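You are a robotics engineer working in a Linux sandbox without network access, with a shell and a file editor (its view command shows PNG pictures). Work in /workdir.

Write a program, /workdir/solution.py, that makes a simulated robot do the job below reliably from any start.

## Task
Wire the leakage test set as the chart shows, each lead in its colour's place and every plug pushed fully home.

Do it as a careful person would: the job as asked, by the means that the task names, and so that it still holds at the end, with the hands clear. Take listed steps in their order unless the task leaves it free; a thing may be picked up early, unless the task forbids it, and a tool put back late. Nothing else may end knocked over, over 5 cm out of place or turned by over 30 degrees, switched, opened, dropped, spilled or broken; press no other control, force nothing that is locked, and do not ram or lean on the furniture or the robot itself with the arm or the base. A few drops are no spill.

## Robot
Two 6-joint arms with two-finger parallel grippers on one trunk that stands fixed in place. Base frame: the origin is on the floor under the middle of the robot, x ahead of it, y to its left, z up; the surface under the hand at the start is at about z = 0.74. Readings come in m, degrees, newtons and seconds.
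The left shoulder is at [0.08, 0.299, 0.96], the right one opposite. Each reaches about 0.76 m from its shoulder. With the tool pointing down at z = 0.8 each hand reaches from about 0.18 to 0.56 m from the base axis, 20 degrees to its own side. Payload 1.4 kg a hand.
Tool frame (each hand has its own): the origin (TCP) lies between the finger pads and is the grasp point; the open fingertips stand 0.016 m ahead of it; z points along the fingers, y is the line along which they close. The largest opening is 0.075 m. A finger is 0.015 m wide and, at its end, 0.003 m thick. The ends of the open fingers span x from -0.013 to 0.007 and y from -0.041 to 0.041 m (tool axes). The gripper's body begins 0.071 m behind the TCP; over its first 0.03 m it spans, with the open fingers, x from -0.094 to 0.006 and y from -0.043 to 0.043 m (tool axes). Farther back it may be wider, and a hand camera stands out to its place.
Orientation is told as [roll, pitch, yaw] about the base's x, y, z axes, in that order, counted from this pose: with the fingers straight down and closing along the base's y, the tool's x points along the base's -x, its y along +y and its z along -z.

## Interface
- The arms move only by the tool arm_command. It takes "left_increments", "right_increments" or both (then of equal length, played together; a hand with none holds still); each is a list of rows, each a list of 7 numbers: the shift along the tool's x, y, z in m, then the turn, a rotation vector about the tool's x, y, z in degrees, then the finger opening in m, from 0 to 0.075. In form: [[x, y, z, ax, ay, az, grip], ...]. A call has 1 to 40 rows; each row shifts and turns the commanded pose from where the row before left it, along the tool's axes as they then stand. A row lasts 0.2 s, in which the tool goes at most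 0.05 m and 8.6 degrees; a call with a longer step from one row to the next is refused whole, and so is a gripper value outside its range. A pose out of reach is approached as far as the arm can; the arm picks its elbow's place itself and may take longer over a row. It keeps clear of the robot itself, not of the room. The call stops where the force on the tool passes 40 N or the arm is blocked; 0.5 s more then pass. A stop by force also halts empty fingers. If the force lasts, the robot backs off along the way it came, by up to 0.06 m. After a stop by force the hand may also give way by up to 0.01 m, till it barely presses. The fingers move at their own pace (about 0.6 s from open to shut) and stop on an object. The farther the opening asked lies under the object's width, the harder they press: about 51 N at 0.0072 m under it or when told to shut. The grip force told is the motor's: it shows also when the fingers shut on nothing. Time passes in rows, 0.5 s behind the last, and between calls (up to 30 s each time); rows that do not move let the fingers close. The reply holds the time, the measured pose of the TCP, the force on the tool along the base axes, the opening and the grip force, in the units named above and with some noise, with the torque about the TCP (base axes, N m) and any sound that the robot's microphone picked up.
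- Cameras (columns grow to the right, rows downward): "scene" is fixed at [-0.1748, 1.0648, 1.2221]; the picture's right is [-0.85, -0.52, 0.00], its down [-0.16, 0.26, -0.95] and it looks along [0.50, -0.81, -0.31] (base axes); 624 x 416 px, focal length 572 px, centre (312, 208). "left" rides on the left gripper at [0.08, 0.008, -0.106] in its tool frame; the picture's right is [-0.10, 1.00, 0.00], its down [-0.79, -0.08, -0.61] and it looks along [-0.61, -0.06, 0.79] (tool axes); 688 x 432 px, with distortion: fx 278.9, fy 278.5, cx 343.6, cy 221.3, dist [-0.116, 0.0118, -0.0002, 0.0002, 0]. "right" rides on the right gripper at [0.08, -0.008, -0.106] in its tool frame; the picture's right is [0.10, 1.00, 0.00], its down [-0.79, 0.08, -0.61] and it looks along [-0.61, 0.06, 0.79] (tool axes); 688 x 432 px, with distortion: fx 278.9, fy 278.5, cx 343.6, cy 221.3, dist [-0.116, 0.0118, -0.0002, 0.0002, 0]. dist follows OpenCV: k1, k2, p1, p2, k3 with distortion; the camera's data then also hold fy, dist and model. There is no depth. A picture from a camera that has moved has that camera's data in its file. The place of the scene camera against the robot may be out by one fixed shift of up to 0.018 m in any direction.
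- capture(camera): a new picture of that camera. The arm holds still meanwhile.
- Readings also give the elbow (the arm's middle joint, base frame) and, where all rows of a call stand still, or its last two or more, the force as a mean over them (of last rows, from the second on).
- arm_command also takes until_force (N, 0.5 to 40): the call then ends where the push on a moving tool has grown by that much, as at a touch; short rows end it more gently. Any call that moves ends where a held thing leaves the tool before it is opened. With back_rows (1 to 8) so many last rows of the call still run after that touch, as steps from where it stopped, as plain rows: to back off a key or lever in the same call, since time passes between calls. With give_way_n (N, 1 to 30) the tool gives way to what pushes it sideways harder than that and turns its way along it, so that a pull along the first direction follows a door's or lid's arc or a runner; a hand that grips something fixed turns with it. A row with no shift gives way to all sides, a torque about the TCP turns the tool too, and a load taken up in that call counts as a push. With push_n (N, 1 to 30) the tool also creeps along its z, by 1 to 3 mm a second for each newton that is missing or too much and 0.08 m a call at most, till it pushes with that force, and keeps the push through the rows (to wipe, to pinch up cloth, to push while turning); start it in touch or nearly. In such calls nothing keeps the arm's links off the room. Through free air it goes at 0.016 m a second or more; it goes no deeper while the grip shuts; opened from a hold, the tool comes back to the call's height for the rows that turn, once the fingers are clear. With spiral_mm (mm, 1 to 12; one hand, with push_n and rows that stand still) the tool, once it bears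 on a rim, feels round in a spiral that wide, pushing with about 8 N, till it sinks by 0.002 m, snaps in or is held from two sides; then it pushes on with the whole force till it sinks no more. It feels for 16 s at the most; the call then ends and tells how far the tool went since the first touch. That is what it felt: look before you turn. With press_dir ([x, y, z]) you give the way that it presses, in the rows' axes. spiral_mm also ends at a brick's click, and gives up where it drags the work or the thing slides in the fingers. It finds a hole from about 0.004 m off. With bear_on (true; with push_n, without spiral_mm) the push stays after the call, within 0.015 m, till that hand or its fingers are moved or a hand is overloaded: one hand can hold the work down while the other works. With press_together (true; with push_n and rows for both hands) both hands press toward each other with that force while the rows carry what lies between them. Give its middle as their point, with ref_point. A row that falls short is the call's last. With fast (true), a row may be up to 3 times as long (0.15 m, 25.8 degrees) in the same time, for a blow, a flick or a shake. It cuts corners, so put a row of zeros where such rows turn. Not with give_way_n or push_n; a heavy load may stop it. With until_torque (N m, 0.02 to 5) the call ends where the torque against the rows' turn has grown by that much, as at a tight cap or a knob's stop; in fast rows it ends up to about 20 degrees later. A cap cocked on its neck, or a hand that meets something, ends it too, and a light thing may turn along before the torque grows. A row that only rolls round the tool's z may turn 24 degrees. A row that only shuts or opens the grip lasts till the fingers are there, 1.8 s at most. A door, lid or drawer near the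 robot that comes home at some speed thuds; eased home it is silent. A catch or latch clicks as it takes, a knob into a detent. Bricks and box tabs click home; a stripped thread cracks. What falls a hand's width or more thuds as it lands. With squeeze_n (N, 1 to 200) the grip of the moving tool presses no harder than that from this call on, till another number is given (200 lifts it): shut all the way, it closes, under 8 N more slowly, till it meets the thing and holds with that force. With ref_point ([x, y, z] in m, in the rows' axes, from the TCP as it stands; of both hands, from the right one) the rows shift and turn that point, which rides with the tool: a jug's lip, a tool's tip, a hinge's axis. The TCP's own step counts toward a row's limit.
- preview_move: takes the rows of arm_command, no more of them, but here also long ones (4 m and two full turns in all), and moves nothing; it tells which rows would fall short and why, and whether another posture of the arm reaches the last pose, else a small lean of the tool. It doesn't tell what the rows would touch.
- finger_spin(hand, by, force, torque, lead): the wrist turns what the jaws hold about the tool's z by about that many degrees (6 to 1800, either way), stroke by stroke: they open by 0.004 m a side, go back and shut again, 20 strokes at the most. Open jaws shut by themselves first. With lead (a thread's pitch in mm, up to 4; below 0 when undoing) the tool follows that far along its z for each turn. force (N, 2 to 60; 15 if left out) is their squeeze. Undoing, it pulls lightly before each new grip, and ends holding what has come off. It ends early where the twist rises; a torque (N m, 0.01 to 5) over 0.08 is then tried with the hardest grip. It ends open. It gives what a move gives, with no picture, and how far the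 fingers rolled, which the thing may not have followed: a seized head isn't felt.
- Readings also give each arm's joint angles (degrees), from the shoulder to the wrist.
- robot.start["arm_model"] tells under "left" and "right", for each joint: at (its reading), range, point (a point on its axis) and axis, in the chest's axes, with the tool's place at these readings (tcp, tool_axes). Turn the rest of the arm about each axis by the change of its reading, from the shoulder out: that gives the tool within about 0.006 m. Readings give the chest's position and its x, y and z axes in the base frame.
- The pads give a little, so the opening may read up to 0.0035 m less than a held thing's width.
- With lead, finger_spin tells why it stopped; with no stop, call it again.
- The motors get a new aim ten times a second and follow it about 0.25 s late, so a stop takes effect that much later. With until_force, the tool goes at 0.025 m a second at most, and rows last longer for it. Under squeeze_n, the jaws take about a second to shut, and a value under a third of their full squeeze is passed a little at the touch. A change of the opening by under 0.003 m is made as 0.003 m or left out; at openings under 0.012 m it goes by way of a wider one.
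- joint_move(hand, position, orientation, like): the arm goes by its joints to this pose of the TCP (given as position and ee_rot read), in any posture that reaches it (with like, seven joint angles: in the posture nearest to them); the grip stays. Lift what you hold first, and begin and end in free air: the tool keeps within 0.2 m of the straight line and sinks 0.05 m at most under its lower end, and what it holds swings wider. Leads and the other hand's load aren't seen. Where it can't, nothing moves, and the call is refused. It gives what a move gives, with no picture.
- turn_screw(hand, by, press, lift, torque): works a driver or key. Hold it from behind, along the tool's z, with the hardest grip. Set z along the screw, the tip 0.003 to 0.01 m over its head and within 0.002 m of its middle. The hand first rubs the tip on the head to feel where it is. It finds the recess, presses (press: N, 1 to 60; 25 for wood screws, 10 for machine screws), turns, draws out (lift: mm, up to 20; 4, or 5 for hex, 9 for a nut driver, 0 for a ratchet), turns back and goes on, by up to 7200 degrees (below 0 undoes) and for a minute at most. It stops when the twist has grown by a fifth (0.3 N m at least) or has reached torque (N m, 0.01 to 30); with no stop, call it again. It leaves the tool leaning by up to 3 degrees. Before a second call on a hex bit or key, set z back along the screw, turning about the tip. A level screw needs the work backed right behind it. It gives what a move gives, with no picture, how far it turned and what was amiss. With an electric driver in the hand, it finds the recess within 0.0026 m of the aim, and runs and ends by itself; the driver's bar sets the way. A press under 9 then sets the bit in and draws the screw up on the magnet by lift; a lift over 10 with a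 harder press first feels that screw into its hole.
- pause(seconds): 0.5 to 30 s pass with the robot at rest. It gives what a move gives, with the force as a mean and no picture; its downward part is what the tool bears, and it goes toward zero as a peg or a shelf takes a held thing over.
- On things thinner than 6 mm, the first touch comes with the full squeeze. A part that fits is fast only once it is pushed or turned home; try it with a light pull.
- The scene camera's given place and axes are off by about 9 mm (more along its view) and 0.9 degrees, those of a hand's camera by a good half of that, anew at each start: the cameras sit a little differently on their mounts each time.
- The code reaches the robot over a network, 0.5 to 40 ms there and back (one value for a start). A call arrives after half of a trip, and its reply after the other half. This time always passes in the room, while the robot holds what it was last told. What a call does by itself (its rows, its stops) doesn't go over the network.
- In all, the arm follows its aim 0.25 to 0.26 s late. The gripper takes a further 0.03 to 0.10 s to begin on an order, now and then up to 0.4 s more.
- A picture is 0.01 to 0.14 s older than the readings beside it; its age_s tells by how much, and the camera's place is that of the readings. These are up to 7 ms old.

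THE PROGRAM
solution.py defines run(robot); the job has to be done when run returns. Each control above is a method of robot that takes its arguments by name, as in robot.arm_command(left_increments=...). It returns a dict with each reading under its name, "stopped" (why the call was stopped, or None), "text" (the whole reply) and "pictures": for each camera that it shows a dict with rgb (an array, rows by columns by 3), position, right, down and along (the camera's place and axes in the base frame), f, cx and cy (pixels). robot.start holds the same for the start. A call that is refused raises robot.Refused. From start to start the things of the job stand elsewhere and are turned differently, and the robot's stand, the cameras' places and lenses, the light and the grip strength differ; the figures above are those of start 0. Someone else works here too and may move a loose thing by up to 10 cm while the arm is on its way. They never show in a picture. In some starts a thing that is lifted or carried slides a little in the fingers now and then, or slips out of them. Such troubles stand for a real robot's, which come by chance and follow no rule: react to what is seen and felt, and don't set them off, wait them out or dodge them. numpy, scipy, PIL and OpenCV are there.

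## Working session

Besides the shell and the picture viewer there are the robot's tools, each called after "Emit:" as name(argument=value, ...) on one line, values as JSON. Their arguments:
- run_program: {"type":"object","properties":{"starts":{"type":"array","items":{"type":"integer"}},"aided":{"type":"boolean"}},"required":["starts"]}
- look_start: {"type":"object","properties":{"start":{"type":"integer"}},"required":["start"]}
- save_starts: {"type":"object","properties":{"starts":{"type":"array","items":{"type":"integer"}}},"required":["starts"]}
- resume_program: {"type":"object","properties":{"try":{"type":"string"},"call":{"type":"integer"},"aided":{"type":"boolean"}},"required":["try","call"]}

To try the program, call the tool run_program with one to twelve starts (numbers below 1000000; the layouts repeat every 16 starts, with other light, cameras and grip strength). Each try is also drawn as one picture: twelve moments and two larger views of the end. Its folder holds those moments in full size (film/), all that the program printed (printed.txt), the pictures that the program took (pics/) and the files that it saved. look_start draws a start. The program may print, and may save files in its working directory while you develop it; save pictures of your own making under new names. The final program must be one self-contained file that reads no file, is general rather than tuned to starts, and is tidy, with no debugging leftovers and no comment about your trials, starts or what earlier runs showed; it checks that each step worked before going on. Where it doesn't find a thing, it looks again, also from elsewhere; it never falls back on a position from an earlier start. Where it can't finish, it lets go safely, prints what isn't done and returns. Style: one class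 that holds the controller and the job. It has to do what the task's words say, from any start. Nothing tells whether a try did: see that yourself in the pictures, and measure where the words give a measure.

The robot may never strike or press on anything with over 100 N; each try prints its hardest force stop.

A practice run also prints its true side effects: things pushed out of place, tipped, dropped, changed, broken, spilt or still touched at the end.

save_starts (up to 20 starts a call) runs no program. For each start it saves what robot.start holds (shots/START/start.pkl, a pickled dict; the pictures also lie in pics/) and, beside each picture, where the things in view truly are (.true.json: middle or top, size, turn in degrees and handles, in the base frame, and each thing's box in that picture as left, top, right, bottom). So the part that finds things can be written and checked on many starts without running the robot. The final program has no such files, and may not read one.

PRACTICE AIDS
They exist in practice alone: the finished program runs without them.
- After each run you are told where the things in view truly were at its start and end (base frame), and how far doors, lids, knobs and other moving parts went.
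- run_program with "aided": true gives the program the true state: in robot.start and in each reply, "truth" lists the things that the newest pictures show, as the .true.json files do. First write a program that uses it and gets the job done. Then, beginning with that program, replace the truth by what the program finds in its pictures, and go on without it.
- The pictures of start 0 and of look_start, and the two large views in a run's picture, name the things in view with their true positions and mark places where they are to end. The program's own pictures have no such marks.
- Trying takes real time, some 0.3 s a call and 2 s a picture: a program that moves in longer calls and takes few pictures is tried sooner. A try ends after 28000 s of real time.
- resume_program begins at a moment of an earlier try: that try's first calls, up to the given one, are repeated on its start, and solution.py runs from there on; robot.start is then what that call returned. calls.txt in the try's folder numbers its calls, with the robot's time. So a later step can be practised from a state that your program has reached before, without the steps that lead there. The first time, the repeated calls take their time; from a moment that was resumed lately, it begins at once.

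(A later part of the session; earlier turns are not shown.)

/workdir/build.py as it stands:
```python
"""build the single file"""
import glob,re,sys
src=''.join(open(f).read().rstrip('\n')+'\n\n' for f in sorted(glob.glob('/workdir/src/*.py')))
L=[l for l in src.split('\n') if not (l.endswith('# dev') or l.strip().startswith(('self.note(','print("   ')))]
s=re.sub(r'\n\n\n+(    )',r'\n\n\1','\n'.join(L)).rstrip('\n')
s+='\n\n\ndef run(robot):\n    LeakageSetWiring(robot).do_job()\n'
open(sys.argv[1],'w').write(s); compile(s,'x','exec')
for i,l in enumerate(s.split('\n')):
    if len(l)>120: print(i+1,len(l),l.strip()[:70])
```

```bash
cd /workdir; sed -n 1,380p src/5_job.py
```

```text
    # ---------------------------------------------------------------- finding the way

    def use(self, hand):
        """Make room for this hand."""
        if self.working != hand:
            self.park(self.working)
        self.working = hand

    def travel(self, hand, target, height=0.1, step=0.03, **options):
        """Go to a pose by way of a height at which the fingers pass over plugs and cables."""
        start = self.where(hand)
        way = [pose((0, 0, max(0, height - end[2, 3]))) @ end for end in (start, target)]
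        if np.linalg.norm(twist(inverse(start) @ target)[3:]) > 2.2:
            way.insert(1, hand_pose((way[0][:3, 3] + way[1][:3, 3]) / 2, 0, TILT))
        return self.move(hand, *way, target, step=step, **options)

    def shift(self, hand, *steps, **options):
        """Move the hand by these steps along the bench's axes, each counted from where it is now."""
        return self.move(hand, *[pose(step) @ self.where(hand) for step in steps], step=0.012, **options)

    def as_seen(self, view, target):
        """The pose to ask for so that the hand truly gets to the target, going by its last picture."""
        return self.where(view.hand) @ inverse(self.hand_in(view)) @ target

    def spare(self, hand, target):
        """The degrees that the joints have to spare at a pose and a little beyond and above it."""
        return min(self.aim_for(hand, pose(shift) @ target)[1] for shift in ((0.012, 0, 0), (0, 0, 0.06)))

    def clearance(self, target, gap):
        """How far a hand at this pose stays from the instruments, the plugs in them and the robot's stand."""
        camera = lattice((0.05, 0.1), (-0.032, 0.032), (-0.15, -0.1))
        parts = [GRIPPER, camera] + [(FINGER + [0, gap / 2, 0]) * [1, side, 1] for side in (-1, 1)]
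        points = apply(target, np.vstack([np.linspace(first, second, 12) for part in parts
                                          for first, second in itertools.combinations(part, 2)]))
        boxes = [((0, -0.236, -1), (0.2, 0.236, 0.075)), ((0.03, -0.236, -1), (0.2, -0.1, 0.11)),
                 ((-1, -1, -1), self.on_bench(pose(TRUNK))[:3, 3] + [0, 1, 0])]
        boxes += [((-0.038, y - 0.007, -1), (0, y + 0.007, 0.047)) for y in SOCKET_Y[list(self.plugged)]]
        return min(np.maximum(low - points, points - high).max(1).min() for low, high in boxes)

    def reaches(self, hand, target):
        return self.spare(hand, target) > 5 and self.clearance(target, 0.026) > 0.001

    def middle(self):
        """The y on the bench that lies straight ahead of the robot."""
        return self.on_bench(pose((0.4, 0, 0)))[1, 3]

    def overview(self, y, ahead=0.0):
        """Two pictures from above of the bench around this y."""
        hand = self.working
        if SIDE[hand] * (y - self.middle()) < -0.06:
            hand = HANDS[1 - HANDS.index(hand)]
        self.use(hand)
        self.grip[hand] = OPEN
        views = []
        for x, aside in ((-0.2, -0.035), (-0.13, 0.035)):
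            targets = [hand_pose((x + ahead, y + aside, 0.15), 0, tilt) for tilt in (3, 12, 24)]
            self.travel(hand, max(targets, key=lambda target: min(self.aim_for(hand, target)[1], 3)), step=0.04)
            views.append(self.look(hand))
        return views

    def clutter(self, views, points, but=None):
        """How much the leads, but for one, cover these places (0 to 1)."""
        total = weight = 0
        for view in views:
            pixels = self.pixels(view, points)
            shown = sample(self.clear_mask(view), pixels)
            leads = np.max([self.likeness(view, colour) for colour in HUES if colour != but], 0)
            if but:
                leads = leads * (1 - cv2.dilate(self.likeness(view, but), np.ones((3, 3))))
            total, weight = total + shown * sample(leads, pixels), weight + shown
        return (total + 0.01) / (weight + 0.1)

    # ---------------------------------------------------------------- taking a plug and putting it down

    @staticmethod
    def hold_on(plug, turn=0, tilt=TILT, back=0.0):
        """The hand's pose on a resting plug, turned against it by some degrees or set back onto its cable,
        and the plug's pose in that hand once the fingers have squared it up."""
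        pads = pose(apply(plug, [-0.007, 0, 0]), (0, 0, heading(plug) + np.radians(turn)))
        pads = pads @ pose(turn=(0, -np.arcsin(plug[2, 0]) * np.cos(np.radians(turn)), 0))
        grasp = pose(-back * plug[:3, 0] - [0, 0, min(back / 10, 0.0035)]) @ pads
        grasp = grasp @ hand_pose((-0.006, 0, -0.0025), 0, tilt)
        return grasp, inverse(grasp) @ pads @ pose(turn=(0, 0, np.pi * (abs(turn) > 90))) @ pose((0.007, 0, 0))

    def holds_plug(self, hand):
        return abs(self.gap(hand) - 2 * BODY[1] + 0.0008) < 0.002

    def rise_in_hand(self, view, held):
        """How far the plug has risen between the pads by the edges in the picture, or None if it has pivoted."""
        expected, logs = self.hand_in(view) @ held, np.log(view.rgb + 10)
        down, across = np.gradient(logs, axis=(0, 1))
        ridges = (2 * logs - np.roll(logs, 2, 0) - np.roll(logs, -2, 0)).mean(2)
        rises = np.arange(-0.012, 0.0061, 0.00025)
        rear_edge = np.linspace([-0.0154, -0.005, 0.0064], [-0.0154, 0.005, 0.0064], 7)

        def strength(image, points):
            values = sample(image, self.pixels(view, points + rises[:, None, None] * expected[:3, 2]))
            values = np.linalg.norm(values, axis=2) if values.ndim == 3 else values
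            return (values / (np.abs(values) + 0.15)).mean(1)

        outline, whole = {}, {}
        for pivot in range(-48, 4, 3):
            plug = expected @ pose(turn=(0, np.radians(pivot), 0))
            points, normals, kinds = self.plug_outline(apply(inverse(plug), view.pose[:3, 3]))
            ends = [points[(kinds == 0) & (np.abs(normals[:, 1]) < 0.75) & (end * points[:, 0] > 0)] for end in (-1, 1)]
            outline[pivot] = sum(strength(down, apply(plug, end)) for end in ends)
            outline[pivot] += 0.5 * strength(across, apply(plug, points[kinds == 1]))
            whole[pivot] = (outline[pivot] + strength(ridges, apply(plug, rear_edge))).max()
        print("   slide %.1f %.2f" % (rises[outline[0].argmax()] * 1e3 - 0.3, max(whole[p] for p in whole if p < -6) - max(whole[-3], whole[0], whole[3])))
        if max(whole[pivot] for pivot in whole if pivot < -6) > max(whole[-3], whole[0], whole[3]) + 0.5:
            return None
        return rises[outline[0].argmax()] - RIM

    def see_held(self, view, held):
        """The plug's pose in the hand as the picture shows it, or None if it has slid too far or is gone."""
        rise = self.rise_in_hand(view, held)
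        if rise is None or abs(rise) > 0.005 or not self.holds_plug(view.hand):
            return None
        return held @ pose((0, 0, rise * (0.5 if abs(rise) < 0.002 else 1)))

    def held_alone(self, view, colour, held):
        """Whether the held plug is of this colour and no other cable runs over it between the fingers."""
        top, rear = (self.pixels(view, apply(self.hand_in(view) @ held, face)) for face in (
            lattice(np.linspace(-0.011, 0.011, 9), np.linspace(-0.004, 0.004, 11), [BODY[2]]),
            lattice([-BODY[0]], (-0.0055, -0.004, 0.004, 0.0055), np.linspace(-0.005, 0.005, 5))))
        edges = np.linalg.norm(sample(np.dstack(np.gradient(np.log(view.rgb + 10), axis=(0, 1))), top), axis=1)
        own = colour == "black" or sample(self.likeness(view, colour), rear).mean() > 0.25
        print("   hidden %.2f %.2f %.2f" % (1 - sample(self.open_to(view, colour), top).mean(), (edges > 0.15).mean(), sample(self.likeness(view, colour), rear).mean() + (colour == "black")))
        return own and sample(self.open_to(view, colour), top).mean() > 0.85 and (edges > 0.15).mean() < 0.35

    def way_in(self, views, colour, grasp, tried):
        """Where the shut fingers can come down beside or on a plug without landing on another cable,
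        as a shift from the grasp in its own level axes."""
        level = lying(*grasp[:2, 3], facing(grasp))
        column = lattice(np.linspace(-0.003, 0.013, 6), np.linspace(-0.007, 0.007, 8), (0.009, 0.018, 0.027))
        shifts = lattice((0, -0.016, 0.014), (0, -0.008, 0.008, -0.016, 0.016), [0])
        cost = self.clutter(views, apply(level, shifts[:, None] + column), colour).mean(1)
        cost += 2 * np.linalg.norm(shifts, axis=1) + [0.3 * tried.count(index) for index in range(len(shifts))]
        print("   way", cost.round(2))
        tried.append(cost.argmin())
        return level[:3, :3] @ shifts[cost.argmin()]

    def close_look(self, hand, plug, style):
        """Look at a plug from beside and from behind; returns the pictures and its pose, or None for that."""
        hover = pose((0, 0, 0.05)) @ self.hold_on(plug.pose, **style)[0]
        sides = [pose((0, 0, 0.03)) @ hover @ pose((0, aside, 0)) for aside in (-0.055, 0.055)]
        room = [min(self.spare(hand, side), 15) + min(1000 * self.clearance(side, 0.03), 15) for side in sides]
        self.travel(hand, sides[np.argmax(room)])
        views = [self.look(hand)]
        self.move(hand, pose((0, 0, 0.02)) @ hover, hover)
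        if distance(self.where(hand), hover) > 0.02:
            self.hands_failed.append(hand)
            raise self.Stuck("the %s hand does not get to a %s plug" % (hand, plug.colour))
        views.append(self.look(hand))
        flat = lying(*plug.pose[:2, 3], heading(plug.pose))
        flat, share = self.fit_plug(views[1:], plug.colour, flat, LYING, (8, 5, 3, 2))
        self.note("flat", plug.colour, flat, share)
        poses = [self.resting(views, plug.colour, guess, (6, 4, 3, 2)) for guess in (flat, plug.pose)]
        if poses[0] is flat and share > 0.7:
            poses = [flat]
        scores = [self.plug_score(views, plug.colour, seen) for seen in poses]
        self.note("hover", plug.colour, poses[np.argmax(scores)], max(scores))
        return views, poses[np.argmax(scores)] if max(scores) > 0.25 else None

    def pick(self, hand, plug, style):
        """Shut the fingers on a plug or its cable; returns the plug's pose in the hand, or None.  The fingers
        come down shut and open only just above the plug, so that they part any cables that hang over it."""
        self.use(hand)
        self.grip[hand] = opening = 0.024 + 0.0003 * min(abs(style["turn"]), 180 - abs(style["turn"]))
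        views, seen = self.close_look(hand, plug, style)
        if seen is None:
            self.mistaken.append(plug)
            return None
        plug.pose = seen
        grasp, held = self.hold_on(seen, **style)
        if self.spare(hand, grasp) < -LEAST_BEND / 2:
            self.hands_failed += [hand] * 2
            return None
        aside = self.way_in(views, plug.colour, grasp, self.ways_tried)
        grasp = self.as_seen(views[1], grasp)
        self.shut(hand, FEEL)
        above = pose((0, 0, 0.02)) @ grasp
        self.move(hand, pose(aside + [0, 0, 0.025]) @ above, pose(aside + [0, 0, 0.001]) @ above, step=0.008)
        if aside.any():
            self.settle(hand, pose(aside) @ above, 0.002)
            self.move(hand, above, step=0.005)
        self.settle(hand, above, 0.0015)
        shut = False
        for narrower, aside in ((0, 0), (0.005, 0), (0, 0.0035), (0, -0.0035)):
            target = grasp @ pose((0, aside, 0))
            self.set_grip(hand, opening - narrower)
            if not self.move(hand, pose((0, 0, 0.001)) @ target, step=0.005, until_force=SNAG):
                self.settle(hand, target, 0.0013)
            if self.where(hand)[2, 3] < grasp[2, 3] + 0.004:
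                shut = self.shut(hand, PINCH) if style["back"] else self.take_hold(hand)
                break
            self.move(hand, above, step=0.005)
            self.settle(hand, above, 0.0015)
        if not shut or self.gap(hand) < (0.001 if style["back"] else 0.007):
            self.note("shut", plug.colour, seen, 0)
            self.setbacks += 1
            self.hands_failed.append(hand)
            self.let_go(hand)
            return None
        if style["back"]:
            return held
        view = self.look(hand)
        off = twist(inverse(self.hand_in(view) @ held) @ self.hold_on(seen)[0] @ self.hold_on(seen)[1])
        self.note("shut", plug.colour, self.hand_in(view) @ held, self.hand_in(view)[2, 3])
        return held @ pose(np.clip(off[:3], -0.004, 0.004) * [1, 0, 1], off[3:] * [0, 1, 0])

    def lift(self, hand, colour, held):
        """Raise the plug a little; returns whether it comes freely and alone."""
        back = -0.01 * (self.where(hand) @ held)[:3, 0]
        if not self.holds_plug(hand) or self.shift(hand, back + [0, 0, 0.006], back + [0, 0, 0.04], until_force=SNAG):
            return False
        view = self.look(hand)
        self.note("lifted", colour, self.hand_in(view) @ held, 0)
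        rise = self.rise_in_hand(view, held) if held[1, 1] > 0 else None
        return self.holds_plug(hand) and (rise is None or self.held_alone(view, colour, held @ pose((0, 0, rise))))

    def anchor(self, plug):
        """Where the other end of a plug's lead is."""
        ends = [self.seat(socket) for socket in self.sockets_of(plug.colour) if socket in self.plugged]
        return (ends + [twin.pose for twin in self.loose[plug.colour] if twin is not plug] + [plug.pose])[0][:2, 3]

    def carry(self, hand, held, goal, anchor):
        """Take the held plug to a pose in an arc as high as its lead allows, whose other end is at the anchor.
        The cable thus comes out from under the plugged leads and is laid over them.  The first lead is kept low
        instead, so that it takes no loose lead along.  Returns whether the plug got there."""
        start, end = self.where(hand), goal @ inverse(held)
        heights = (0.075, 0.18) if len(self.plugged) > 1 else (0.05, 0.05)
        swing = facing(end) - facing(start)
        way = []
        for share in np.linspace(0, 1, 7):
            step = pose(turn=(0, 0, share * swing)) @ start
            step[:3, 3] = start[:3, 3] + share * (end[:3, 3] - start[:3, 3])
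            step[0, 3] = min(step[0, 3], -0.085)
            step[2, 3] = np.clip(np.sqrt(max(0, SLACK ** 2 - np.sum((step[:2, 3] - anchor) ** 2))), *heights)
            while step[2, 3] > 0.095 and self.aim_for(hand, step)[1] < 3:
                step[2, 3] -= 0.02
            way.append(step)
        above = pose((0, 0, min(0.03, heights[1] - SOCKET_Z))) @ end
        stopped = self.move(hand, *way, above, end, step=0.02, until_force=SNAG)
        return not stopped and self.holds_plug(hand)

    def let_go(self, hand):
        """Open the fingers a little and raise them, opening wider once they are above the cables."""
        self.set_grip(hand, 0.024)
        self.shift(hand, (-0.002, 0, 0.015))
        self.grip[hand] = 0.05
        self.shift(hand, (-0.002, 0, 0.01), (-0.006, 0, 0.045))

    def overhang(self, colours, places):
        """How far these places lie within the loops of such leads when plugged in (below 0: outside them)."""
        depths = [np.full(len(places), -1.0)]
        for colour in colours:
            left, right = SOCKET_Y[self.sockets_of(colour)]
            halves = [[(0, end), (-0.06, end)] + [(x, (left + right) / 2 + side * y) for x, y in LOOP]
                      for end, side in ((left, 1), (right, -1))]
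            loop = np.float32(halves[0] + halves[1][::-1])
            depths.append([cv2.pointPolygonTest(loop, (float(place[0]), float(place[1])), True) for place in places])
        return np.max(depths, 0)

    def covered(self, plugs, order):
        """Those of these plugs over which other leads come to hang if the leads are plugged in this order."""
        return [plug for plug in plugs
                if self.overhang(order[:order.index(plug.colour)], [plug.pose[:, 3]])[0] > -LOOP_ROOM]

    def free_spot(self, views, hand, held, plug, near, taker, sliding=False):
        """A pose for a plug on the bench near this place: clear of the leads and of their loops, on its own side
        of its twin, turned as its cable comes, and in reach of this hand and of the taker.  A plug that is to
        slide there needs a clear way as well."""
        anchor, front = self.anchor(plug), self.on_bench(pose(TRUNK))[0, 3] + 0.16
        spots = lattice(np.arange(max(front, -0.22), -0.065, 0.01), np.arange(-0.22, 0.241, 0.01))
        yaws = np.clip(3 * (spots[:, 1] - anchor[1]), -0.5, 0.5)
        patch = lattice(np.arange(-0.033, 0.037, 0.003), np.arange(-0.018, 0.019, 0.003), (-0.004, 0.018))
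        patches = np.array([apply(lying(*spot, yaw), patch) for spot, yaw in zip(spots, yaws)])
        hanging = set(self.order[:self.order.index(plug.colour)] + list(self.plugged.values())) - {plug.colour}
        but = plug.colour if sliding else None
        cost = self.clutter(views, patches, but).mean(1) + 0.6 * np.linalg.norm(spots - near, axis=1)
        if sliding:
            slides = np.c_[spots - plug.pose[:2, 3], np.zeros(len(spots))]
            fingers = apply(plug.pose @ inverse(held), lattice((-0.01, 0), (-0.008, 0.008), [-0.005]))
            ways = fingers + np.linspace(0, slides, 40, axis=1)[:, :, None]
            cost += 20 * self.clutter(views, ways, but).mean((1, 2)) * np.linalg.norm(slides, axis=1)
        cost += 4 * np.maximum(0, self.overhang(hanging, spots) + 1.5 * LOOP_ROOM)
        cost += 10 * np.maximum(0, np.linalg.norm(spots - anchor, axis=1) + 0.02 - SLACK)
        cost += sum(10 * np.maximum(0, SIDE[arm] * (self.middle() - spots[:, 1]) - 0.21) for arm in (hand, taker))
        for twin in self.loose[plug.colour]:
            if twin is not plug:
                line = apply(twin.pose, np.linspace((-0.08, 0, 0), (0.04, 0, 0), 13))[:, None, :2]
                cost += 10 * np.maximum(0, 0.03 - np.linalg.norm(line - spots, axis=2).min(0))
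                cost += 6 * np.maximum(0, 0.03 - np.sign(plug.pose[1, 3] - anchor[1]) * (spots[:, 1] - anchor[1]))
        for turned in (False, True):
            for index in np.argsort(cost)[:80]:
                for share in (0.25, 0.5, 0.75, 1) if turned else (0, -0.8):
                    spot = lying(*spots[index], share * heading(plug.pose) if turned else (1 - share) * yaws[index])
                    if self.reaches(hand, spot @ inverse(held)) and (
                            turned or self.reaches(taker, self.hold_on(spot)[0])):
                        return spot
        return lying(*plug.pose[:2, 3], heading(plug.pose))

    def slide_to(self, hand, held, spot):
        """Slide the held plug to this pose on the bench, as far as its lead lets it come, and let go."""
        target = spot @ inverse(held)
        if not self.travel(hand, pose((0, 0, 0.002)) @ target, 0.008, 0.01, until_force=SNAG):
            self.settle(hand, target, (0.008, 0.008, 0.004), force=5)
        self.let_go(hand)

    def lay_down(self, hand, held, spot):
        """Put the held plug on the bench, from behind so that its cable trails it."""
        behind = pose((0, 0, 0.006)) @ spot @ pose((-0.025, 0, 0)) @ inverse(held)
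        if self.travel(hand, behind, 0.06, 0.015, until_force=SNAG) not in (None, OUT_OF_REACH):
            here = self.where(hand)
            self.shift(hand, (min(0, -0.07 - here[0, 3]), 0, 0.01 - here[2, 3]), until_force=SNAG)
            self.let_go(hand)
        else:
            self.slide_to(hand, held, spot)

    # ---------------------------------------------------------------- plugging in

    def at_socket(self, socket):
        return self.seat(socket) @ inverse(self.hold_on(lying(0, 0))[1])

    def line_up(self, hand, socket, held, offset):
        """Bring the pin's tip just before its socket; returns the plug's pose in the hand and the gap that
        is left, or None for both if the plug has slid too far."""
        target = pose(offset - [PIN_LENGTH + 0.004, 0, 0]) @ self.seat(socket)
        for tries in range(6):
            view = self.look(hand)
            seen = self.see_held(view, held)
            if seen is None:
                return None, None
            self.note("near", self.chart[socket], self.hand_in(view) @ seen, 0)
            miss = apply(self.hand_in(view) @ seen, [PIN_TIP, 0, 0]) - [0, SOCKET_Y[socket], SOCKET_Z] - offset
            if tries == 5 or tries and np.linalg.norm(miss[1:]) < 0.0009:
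                return seen, -miss[0]
            aim = self.as_seen(view, target @ inverse(seen))
            self.move(hand, aim, step=0.008)
            self.settle(hand, aim, (0.0015, 0.0005, 0.0005))

    def press(self, hand, held, gap):
        """Push the held plug straight in, ever harder, and rock it where it sticks.  The soft joints are
        wound up so that their force acts along the pin.  Returns how deep the pin got, whether it went
        into the hole and whether it snapped home."""
        start, origin = self.posture(hand, self.joint_reading(hand)), self.where(hand)
        bench = pose(turn=(0, 0, self.errors[3]))[:3, :3]
        tip = start.tool[:3, 3] + bench @ (apply(origin @ held, [PIN_TIP, 0, 0]) - apply(origin, -FINGERTIPS))
        jacobian = np.c_[np.cross(start.axes, tip - start.points), start.axes].T
        command, aside = start.tool, np.array([0.0, 0.0, -1.5])

        def lean(travel, force, pitch=0, yaw=0):
            nonlocal command
            joints = np.linalg.solve(jacobian, np.r_[bench[:, 0] * travel, bench @ np.radians([0, pitch, yaw])])
            joints += jacobian[:3].T @ bench @ (aside * min(1, force / 8) + [force, 0, 0]) / STIFFNESS
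            aim = self.posture(hand, start.joints + np.degrees(joints)).tool
            stopped = self.play(hand, self.rows_between(hand, command, aim, 0.012) + self.still(hand, 3))
            command = self.posture(hand, self.joint_reading(hand)).tool if stopped else aim
            return stopped

        depth, depths, most, entered, snapped = max(0.002, -gap), {}, HARDEST_PUSH, False, False
        log = []  # dev
        for force, pitch, yaw in PUSHES:
            push = min(force, most)
            stopped = lean(gap + depth + FLEX * push, push, pitch, yaw)
            depths[force] = self.where(hand)[0, 3] - origin[0, 3] - gap - FLEX * push
            log.append("%d/%d/%d:%.1f(%.0f,%.0f,%.0f)" % (force, pitch, yaw, depths[force] * 1e3, *self.reading[hand + "_ft_force"]))  # dev
            if snapped or stopped and not entered:
                break
            felt = bench.T @ self.reading[hand + "_ft_force"]
            if stopped:
                most = push - 3
            elif not (pitch or yaw):
                most = min(most, max(push, push + HARDEST_PUSH + felt[0]))
            depth = depths[force] if force else depth
            snapped = "snap" in str(self.reading.get("heard"))
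            entered = entered or force == 12 and (depth > 0.011 or depth - depths[4] > 0.003)
            if force >= 12 and not (entered or snapped):
```

```bash
cd /workdir; sed -n 380,740p src/5_job.py
```

```text
            if force >= 12 and not (entered or snapped):
                break
            if force >= 7:
                aside[1:] += 0.4 * felt[1:]
        print("   press", *log, snapped)
        if entered or snapped:
            lean(gap + depth, 1.5)
        else:
            lean(gap + depth - 0.002, 0)
        return depth, entered, snapped

    def insert(self, hand, socket, held, anchor):
        """Take the held plug to its socket and push it in; returns whether it was left there."""
        before = pose((-PIN_LENGTH - 0.018, 0, 0)) @ self.seat(socket)
        if not self.carry(hand, held, before, anchor):
            return False
        for offset in np.array(AIMS) / 1000:
            seen, gap = self.line_up(hand, socket, held, offset)
            if seen is None:
                return False
            depth, entered, snapped = self.press(hand, seen, gap)
            if snapped or entered and self.see_held(self.look(hand), seen) is not None:
                return True
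            if not entered and abs(depth - 0.0025) > 0.002:
                held = held @ pose((np.clip(0.0025 - depth, -0.005, 0.005), 0, 0))
            self.shift(hand, (-0.018 - max(0, depth), 0, 0))
            if not self.holds_plug(hand):
                return True
        return False

    def hand_for(self, socket):
        """The hand to work at a socket: the one in use if it reaches well."""
        spare = {hand: self.spare(hand, self.at_socket(socket)) for hand in HANDS}
        return self.working if spare[self.working] > 20 else max(spare, key=spare.get)

    def look_at(self, socket, aside=0.0):
        """A picture of a socket and its neighbours from close above."""
        hand = self.hand_for(socket)
        self.use(hand)
        self.grip[hand] = 0.024
        self.travel(hand, pose((-0.01, aside, 0.06)) @ self.at_socket(socket))
        return self.look(hand)

    def standing_out(self, view, socket):
        """How far the plug in this socket is from home, or None if the picture shows none there."""
        fits = []
        for start in (0, -0.004, -0.008, -0.012):
            guess = pose((start, 0, 0)) @ self.seat(socket)
            plug, share = self.fit_plug([view], self.chart[socket], guess, SEATED, (3, 2, 2), in_hand=True)
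            fits.append((share, self.seat(socket)[0, 3] - plug[0, 3]))
        print("   out", socket, np.round(fits, 4).tolist())
        share, out = max(fits)
        return out if share > 0.47 else None

    def take_seated(self, view, socket, out=0.0):
        """Shut the fingers on the plug in this socket; returns whether they hold it."""
        hand, grasp = view.hand, self.as_seen(view, pose((-out, 0, 0)) @ self.at_socket(socket))
        self.move(hand, pose((0, 0, 0.02)) @ grasp, step=0.01)
        self.settle(hand, pose((0, 0, 0.02)) @ grasp, 0.0015)
        self.move(hand, grasp, step=0.005)
        self.settle(hand, grasp, (0.0015, 0.0007, 0.0015))
        return self.take_hold(hand) and self.holds_plug(hand)

    def secure(self, socket):
        """See that the plug in this socket is fully home, or strike it off the list if it has come out."""
        out, allowed = None, HOME
        for aside in (0.0, 0.025, -0.025, 0.0):
            view = self.look_at(socket, aside)
            out = self.standing_out(view, socket)
            self.note("in", self.chart[socket], self.seat(socket), 0)
            if out is not None:
                if out < allowed:
                    return True
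                if self.take_seated(view, socket, out):
                    self.press(view.hand, self.hold_on(lying(0, 0))[1], out - PIN_LENGTH)
                self.let_go(view.hand)
                allowed = 2 * HOME
        if out is None:
            del self.plugged[socket]
        return False

    def inspect(self, colours):
        """Look at the plugs of these leads once more and note the sockets in which they are fully home."""
        self.checked = set()
        groups = [[socket for socket in panel if self.chart[socket] in colours] for panel in PANEL_SOCKETS]
        for group in filter(None, groups if self.working == "left" else groups[::-1]):
            middle = group[len(group) // 2]
            view = self.look_at(middle, SOCKET_Y[group].mean() - SOCKET_Y[middle])
            for socket in group:
                out = self.standing_out(view, socket)
                if out is not None:
                    self.plugged[socket] = self.chart[socket]
                if socket in self.plugged and (out is not None and out < HOME or self.secure(socket)):
                    self.checked.add(socket)

    # ---------------------------------------------------------------- the job

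    def read_chart(self):
        for hand in (self.working, *HANDS):
            self.use(hand)
            readings = []
            for x, y, z, yaw, tilt in CHART_POSES:
                target = hand_pose((x, y, z), yaw, tilt)
                if self.spare(hand, target) > 5:
                    self.travel(hand, target, step=0.04)
                    readings.append(self.chart_colours(self.snap(hand)))
                    if readings[-1] and readings.count(readings[-1]) == 2:
                        return readings[-1]
        raise self.Stuck("the chart cannot be read")

    def sockets_of(self, colour):
        return [socket for socket in range(10) if self.chart[socket] == colour]

    def open_sockets(self, colour):
        return [socket for socket in self.sockets_of(colour) if socket not in self.plugged]

    def locate(self, colour):
        """Find the loose plugs of a lead, first where they were last seen, then all along the bench.
        Returns them and the pictures that show them."""
        wanted, best, shown = len(self.open_sockets(colour)), [], []
        places, edge = [], self.on_bench(pose(TRUNK))[0, 3] + 0.05
        if self.loose[colour]:
            x, y = np.mean([plug.pose[:2, 3] for plug in self.loose[colour]], 0)
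            places = [(np.clip(x + 0.12, -0.07, 0.03), y)]
        for x, y in places + [(0, SOCKET_Y[self.sockets_of(colour)].mean()), (0.03, 0.17), (-0.05, 0.09), (0.03, 0),
                              (-0.05, -0.09), (0.03, -0.17), (-0.06, 0.2), (-0.06, -0.2)]:
            views = self.overview(y, x)
            plugs = self.find_plugs(views, colour)
            for plug in plugs:
                plug.score *= 0.6 ** sum(distance(plug.pose, other.pose) < 0.012 for other in self.mistaken)
                plug.score *= 0.5 if abs(plug.pose[1, 3]) > 0.275 or plug.pose[0, 3] < edge else 1
                plug.score *= apply(plug.pose, [[PIN_TIP, 0, 0], [RELIEF_END, 0, 0]])[:, 0].max() < 0.008
            plugs = self.distinct(plugs)[:wanted]
            for plug in plugs:  # dev
                self.note("found", colour, plug.pose, plug.score)
            if plugs and (not best or plugs[0].score > best[0].score):
                best, shown = plugs, views
            if best and best[0].score > 0.42:
                break
        if not best:
            raise self.Stuck("no loose %s plug is to be seen" % colour)
        self.loose[colour] = [plug for plug in best if plug.score > min(0.42, 0.7 * best[0].score)]
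        return self.loose[colour], shown

    def pair_up(self, plugs, sockets):
        """Which plug goes into which socket next: the plug on the sockets' side, and into the farther
        socket unless that drags the other plug along.  After three vain grasps its twin goes first."""
        side = np.sign(SOCKET_Y[sockets].mean() - np.mean([plug.pose[1, 3] for plug in plugs]))
        plugs = sorted(plugs, key=lambda plug: -side * plug.pose[1, 3])
        sockets = sorted(sockets, key=lambda socket: -side * SOCKET_Y[socket])
        if len(self.ways_tried) > 2:
            return plugs[-1], sockets[-1]
        drags = abs(SOCKET_Y[sockets[0]] - plugs[-1].pose[1, 3]) > 0.34
        return plugs[0], sockets[-1 if drags else 0]

    def choose_grasp(self, plug, socket=None):
        """The hand and the style in which to take a plug, and whether it can go straight to this socket.
        A plug that the fingers cannot get at, or that has given trouble, is taken by its cable."""
        backs = (0.0, 0.02, 0.035, 0.05) if self.setbacks < 2 else (0.02, 0.035, 0.05, 0.0)
        self.setbacks = self.setbacks if self.setbacks < 2 else 0
        spare_there = {hand: 0 if socket is None else self.spare(hand, self.at_socket(socket)) for hand in HANDS}
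        for back in backs:
            options = []
            for hand, turn, tilt in itertools.product(HANDS, (0, 15, -15, 30, -30, 180), (TILT, 14, 0)):
                grasp, *tipped = (self.hold_on(plug.pose, turn, tilt + more, back)[0] for more in (0, -6, 10))
                spare = min(self.spare(hand, grasp), *(self.aim_for(hand, other)[1] for other in tipped))
                if spare > 4 and self.clearance(grasp, 0.026) > 0.001:
                    direct = turn != 180 and tilt == TILT and not back and spare_there[hand] > 8
                    spare = min(spare, spare_there[hand] if direct else 30, 30)
                    worth = 100 * direct - min(abs(turn), 40) + 0.2 * tilt + 0.5 * spare
                    worth += 3 * (hand == self.working) - 30 * self.hands_failed.count(hand) ** 2
                    options.append((worth, hand, dict(turn=turn, tilt=tilt, back=back), direct))
            if options:
                return max(options, key=lambda option: option[0])[1:]
        raise self.Stuck("a %s plug lies out of reach" % plug.colour)

    def advance(self, colour):
        """Take one of a lead's loose plugs into its socket, or at least to a better place."""
        plugs, views = self.locate(colour)
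        plug, socket = self.pair_up(plugs, self.open_sockets(colour))
        hand, style, direct = self.choose_grasp(plug, socket)
        print(colour, socket, hand, style["turn"], "%d%s" % (style["tilt"], "/CABLE" * (style["back"] > 0)), direct)  # dev
        self.use(hand)
        if not direct:
            views = views + self.overview(self.middle(), -0.05)
        held = self.pick(hand, plug, style)
        if held is None:
            return
        if style["back"]:
            self.draw_out(views, hand, held, plug, socket)
        elif self.lift(hand, colour, held):
            self.ways_tried, self.hands_failed, self.setbacks = [], [], 0
            self.deliver(views, hand, held, plug, socket, direct)
        else:
            self.setbacks += 2
            if self.gap(hand) > 0.007:
                self.shift(hand, (0, 0, (plug.pose @ inverse(held) - self.where(hand))[2, 3] + 0.003), until_force=SNAG)
            self.let_go(hand)
        if socket not in self.plugged:  # dev
            self.note("laid", colour, plug.pose, 0)

    def draw_out(self, views, hand, held, plug, socket):
        """Pull a plug backward into the open by its cable."""
        back = -plug.pose[:2, 0]
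        self.shift(hand, (0.02 * min(0, back[0]), 0.02 * back[1], 0.003), until_force=SNAG)
        near = plug.pose[:2, 3] + 0.06 * back
        plug.pose = self.free_spot(views, hand, held, plug, near, self.hand_for(socket), sliding=True)
        self.slide_to(hand, held, plug.pose)

    def deliver(self, views, hand, held, plug, socket, direct):
        """Put the lifted plug into its socket or, failing that, down where it can be taken well."""
        anchor = self.anchor(plug)
        if direct and self.insert(hand, socket, held, anchor):
            self.plugged[socket] = plug.colour
            self.loose[plug.colour] = [twin for twin in self.loose[plug.colour] if twin is not plug]
            self.let_go(hand)
            self.secure(socket)
        elif self.gap(hand) > 0.007:
            plug.pose = self.free_spot(views, hand, held, plug, (-0.12, SOCKET_Y[socket]), self.hand_for(socket))
            if not direct:
                self.carry(hand, held, pose((0, 0, 0.03)) @ plug.pose, anchor)
            self.lay_down(hand, held, plug.pose)
        else:
            self.let_go(hand)

    def clear_away(self, colour, order):
        """Slide this lead's plugs out of the space over which the leads before it in this order will hang."""
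        for _ in range(3):
            plugs, views = self.locate(colour)
            slides = []
            for plug in self.covered(plugs, order):
                hand, style, _ = self.choose_grasp(plug)
                held = self.hold_on(plug.pose, **style)[1]
                spot = self.free_spot(views, hand, held, plug, plug.pose[:2, 3], hand, sliding=True)
                before, after = self.overhang(order[:order.index(colour)], [plug.pose[:, 3], spot[:, 3]])
                if after < before - 0.01:
                    slides.append((plug, spot, hand, style))
            if not slides:
                return
            plug, spot, hand, style = min(slides, key=lambda slide: distance(slide[0].pose, slide[1]))
            print(colour, None, hand, style["turn"], "%d%s" % (style["tilt"], "/CABLE" * (style["back"] > 0)), False)  # dev
            held = self.pick(hand, plug, style)
            if held is not None:
                self.ways_tried, self.hands_failed, self.setbacks = [], [], 0
                plug.pose = spot
                self.slide_to(hand, held, spot)
                self.note("laid", colour, plug.pose, 0)
            if not self.covered(plugs, order):
                return

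    def make_room(self, colour):
        """Clear the plugs of later leads out of the space over which this lead will hang."""
        order = self.order[self.order.index(colour):]
        views = self.overview(SOCKET_Y[self.sockets_of(colour)].mean())
        for other in order[:0:-1]:
            plugs = self.distinct(self.find_plugs(views, other), 0.42)[:2]
            if self.covered(plugs, [colour, other]):
                self.loose[other] = plugs
                self.clear_away(other, order)

    def plug_in(self, colour):
        """Plug in what is loose of this lead, unless its plugs turn out not to be where they seemed to be."""
        mistakes = len(self.mistaken)
        for _ in range(7):
            if self.open_sockets(colour) and len(self.mistaken) < mistakes + 2:
                self.advance(colour)

    def raised(self, hand, place):
        """The hand's pose at a place over the bench: the higher, the more it points away from its shoulder."""
        away = np.degrees(np.arctan2(place[1] - self.middle() - 0.3 * SIDE[hand], 0.35))
        share = (place[2] - 0.1) / LEAD_LENGTH
        return hand_pose(place, share * away, TILT + share * 55)

    def pull_free(self, colour):
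        """Free a plug that cannot be got at: unplug its twin, raise the lead until it hangs clear,
        lower it onto an open place and plug the twin in again."""
        socket, other = sorted(self.sockets_of(colour), key=lambda socket: socket not in self.plugged)
        views = self.overview(SOCKET_Y[[socket, other]].mean())
        view = self.look_at(socket)
        hand, held = view.hand, self.hold_on(lying(0, 0))[1]
        twin = SimpleNamespace(colour=colour, pose=self.seat(socket))
        self.loose[colour] = []
        spot = self.free_spot(views, hand, held, twin, (-0.1, SOCKET_Y[other]), self.hand_for(other))
        if not self.take_seated(view, socket):
            self.let_go(hand)
            return
        self.shift(hand, (-0.05, 0, 0))
        del self.plugged[socket]
        x, y = spot[0, 3], np.clip(spot[1, 3], -0.14, 0.14)
        self.loose[colour] = [twin, SimpleNamespace(colour=colour, pose=lying(x, y))]
        rise = np.linspace((-0.09, SOCKET_Y[socket], 0.1), (x + 0.07, y, LEAD_LENGTH + 0.05), 4)
        fall = np.linspace((x + 0.07, y, LEAD_LENGTH - 0.04), (max(x - 0.07, -0.22), y, 0.15), 4)
        if not self.move(hand, *[self.raised(hand, place) for place in rise], step=0.02, until_force=SNAG):
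            self.move(hand, *[self.raised(hand, place) for place in fall], step=0.012)
        self.deliver(views, hand, held, twin, socket, self.holds_plug(hand))

    def attempt(self, step, *arguments):
        """Run one step of the job; if it gets stuck, tell why and put down what the hand holds."""
        try:
            return step(*arguments)
        except (self.Stuck, self.robot.Refused, np.linalg.LinAlgError) as reason:
            print("A step did not work:", reason)
        hand = self.working
        if self.grip[hand] == 0 and self.holds_plug(hand):
            here = self.where(hand)
            self.lay_down(hand, self.hold_on(lying(0, 0))[1], lying(min(here[0, 3], -0.09), here[1, 3], facing(here)))
        return None

    def prepare(self):
        """Calibrate both hands, read the chart, find the leads and choose their order."""
        self.errors, self.sightings = self.expected_errors()[0], []
        for hand in ("right", "left"):
            self.use(hand)
            self.survey(hand)
        self.chart = self.read_chart()
        found = {colour: [] for colour in HUES}
        for y in (0.13, -0.13):
            views = self.overview(y)
            for colour in HUES:
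                found[colour] += self.find_plugs(views, colour)
        for colour in HUES:
            self.loose[colour] = self.distinct(found[colour], 0.42)[:2]
        plugs = sum(self.loose.values(), [])
        self.order = list(min(itertools.permutations(HUES),
                              key=lambda order: len(self.covered(plugs, order)) + 1.5 * (order != tuple(HUES))))

    def wire(self):
        """Work on the first lead that is not yet home, then check all; one that keeps failing has to wait."""
        tries = dict.fromkeys(self.order, 0)
        while True:
            waiting = [colour for colour in self.order
                       if tries[colour] < 5 and not self.checked.issuperset(self.sockets_of(colour))]
            if not waiting:
                return
            colour = min(waiting, key=lambda colour: tries[colour] // 3)
            if not tries[colour] and colour != self.order[-1]:
                self.attempt(self.make_room, colour)
            tries[colour] += 1
            self.attempt(self.plug_in, colour)
            if len(self.open_sockets(colour)) == 1:
                self.attempt(self.inspect, [colour])
            if len(self.open_sockets(colour)) == 1:
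                self.attempt(self.pull_free, colour)
                self.attempt(self.plug_in, colour)
            self.attempt(self.inspect, [colour for colour in self.order if tries[colour]])

    def do_job(self):
        """Do the whole job, take the hands clear and tell what is not done."""
        for _ in range(2):
            if self.chart is None:
                self.attempt(self.prepare)
        if self.chart:
            self.wire()
        self.attempt(self.park, self.working)
        if self.chart is None:
            print("Not done: no lead is plugged in, as the test set or its chart could not be made out.")
            return
        for socket, colour in enumerate(self.chart):
            if socket not in self.checked:
                print("Not done: no %s plug was seen fully home in socket %d from the left." % (colour, socket + 1))
```

```bash
cd /workdir; export OMP_NUM_THREADS=1; python3 build.py final.py; python3 chk.py final.py; cp final.py solution.py; cp final.py final_057.py; grep -n "print(" solution.py
```

```text
missing attrs [] unused methods ['do_job']
unused globals ['run']
long lines 0 total 1609
1547:            print("A step did not work:", reason)
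1601:            print("Not done: no lead is plugged in, as the test set or its chart could not be made out.")
1605:                print("Not done: no %s plug was seen fully home in socket %d from the left." % (colour, socket + 1))
```

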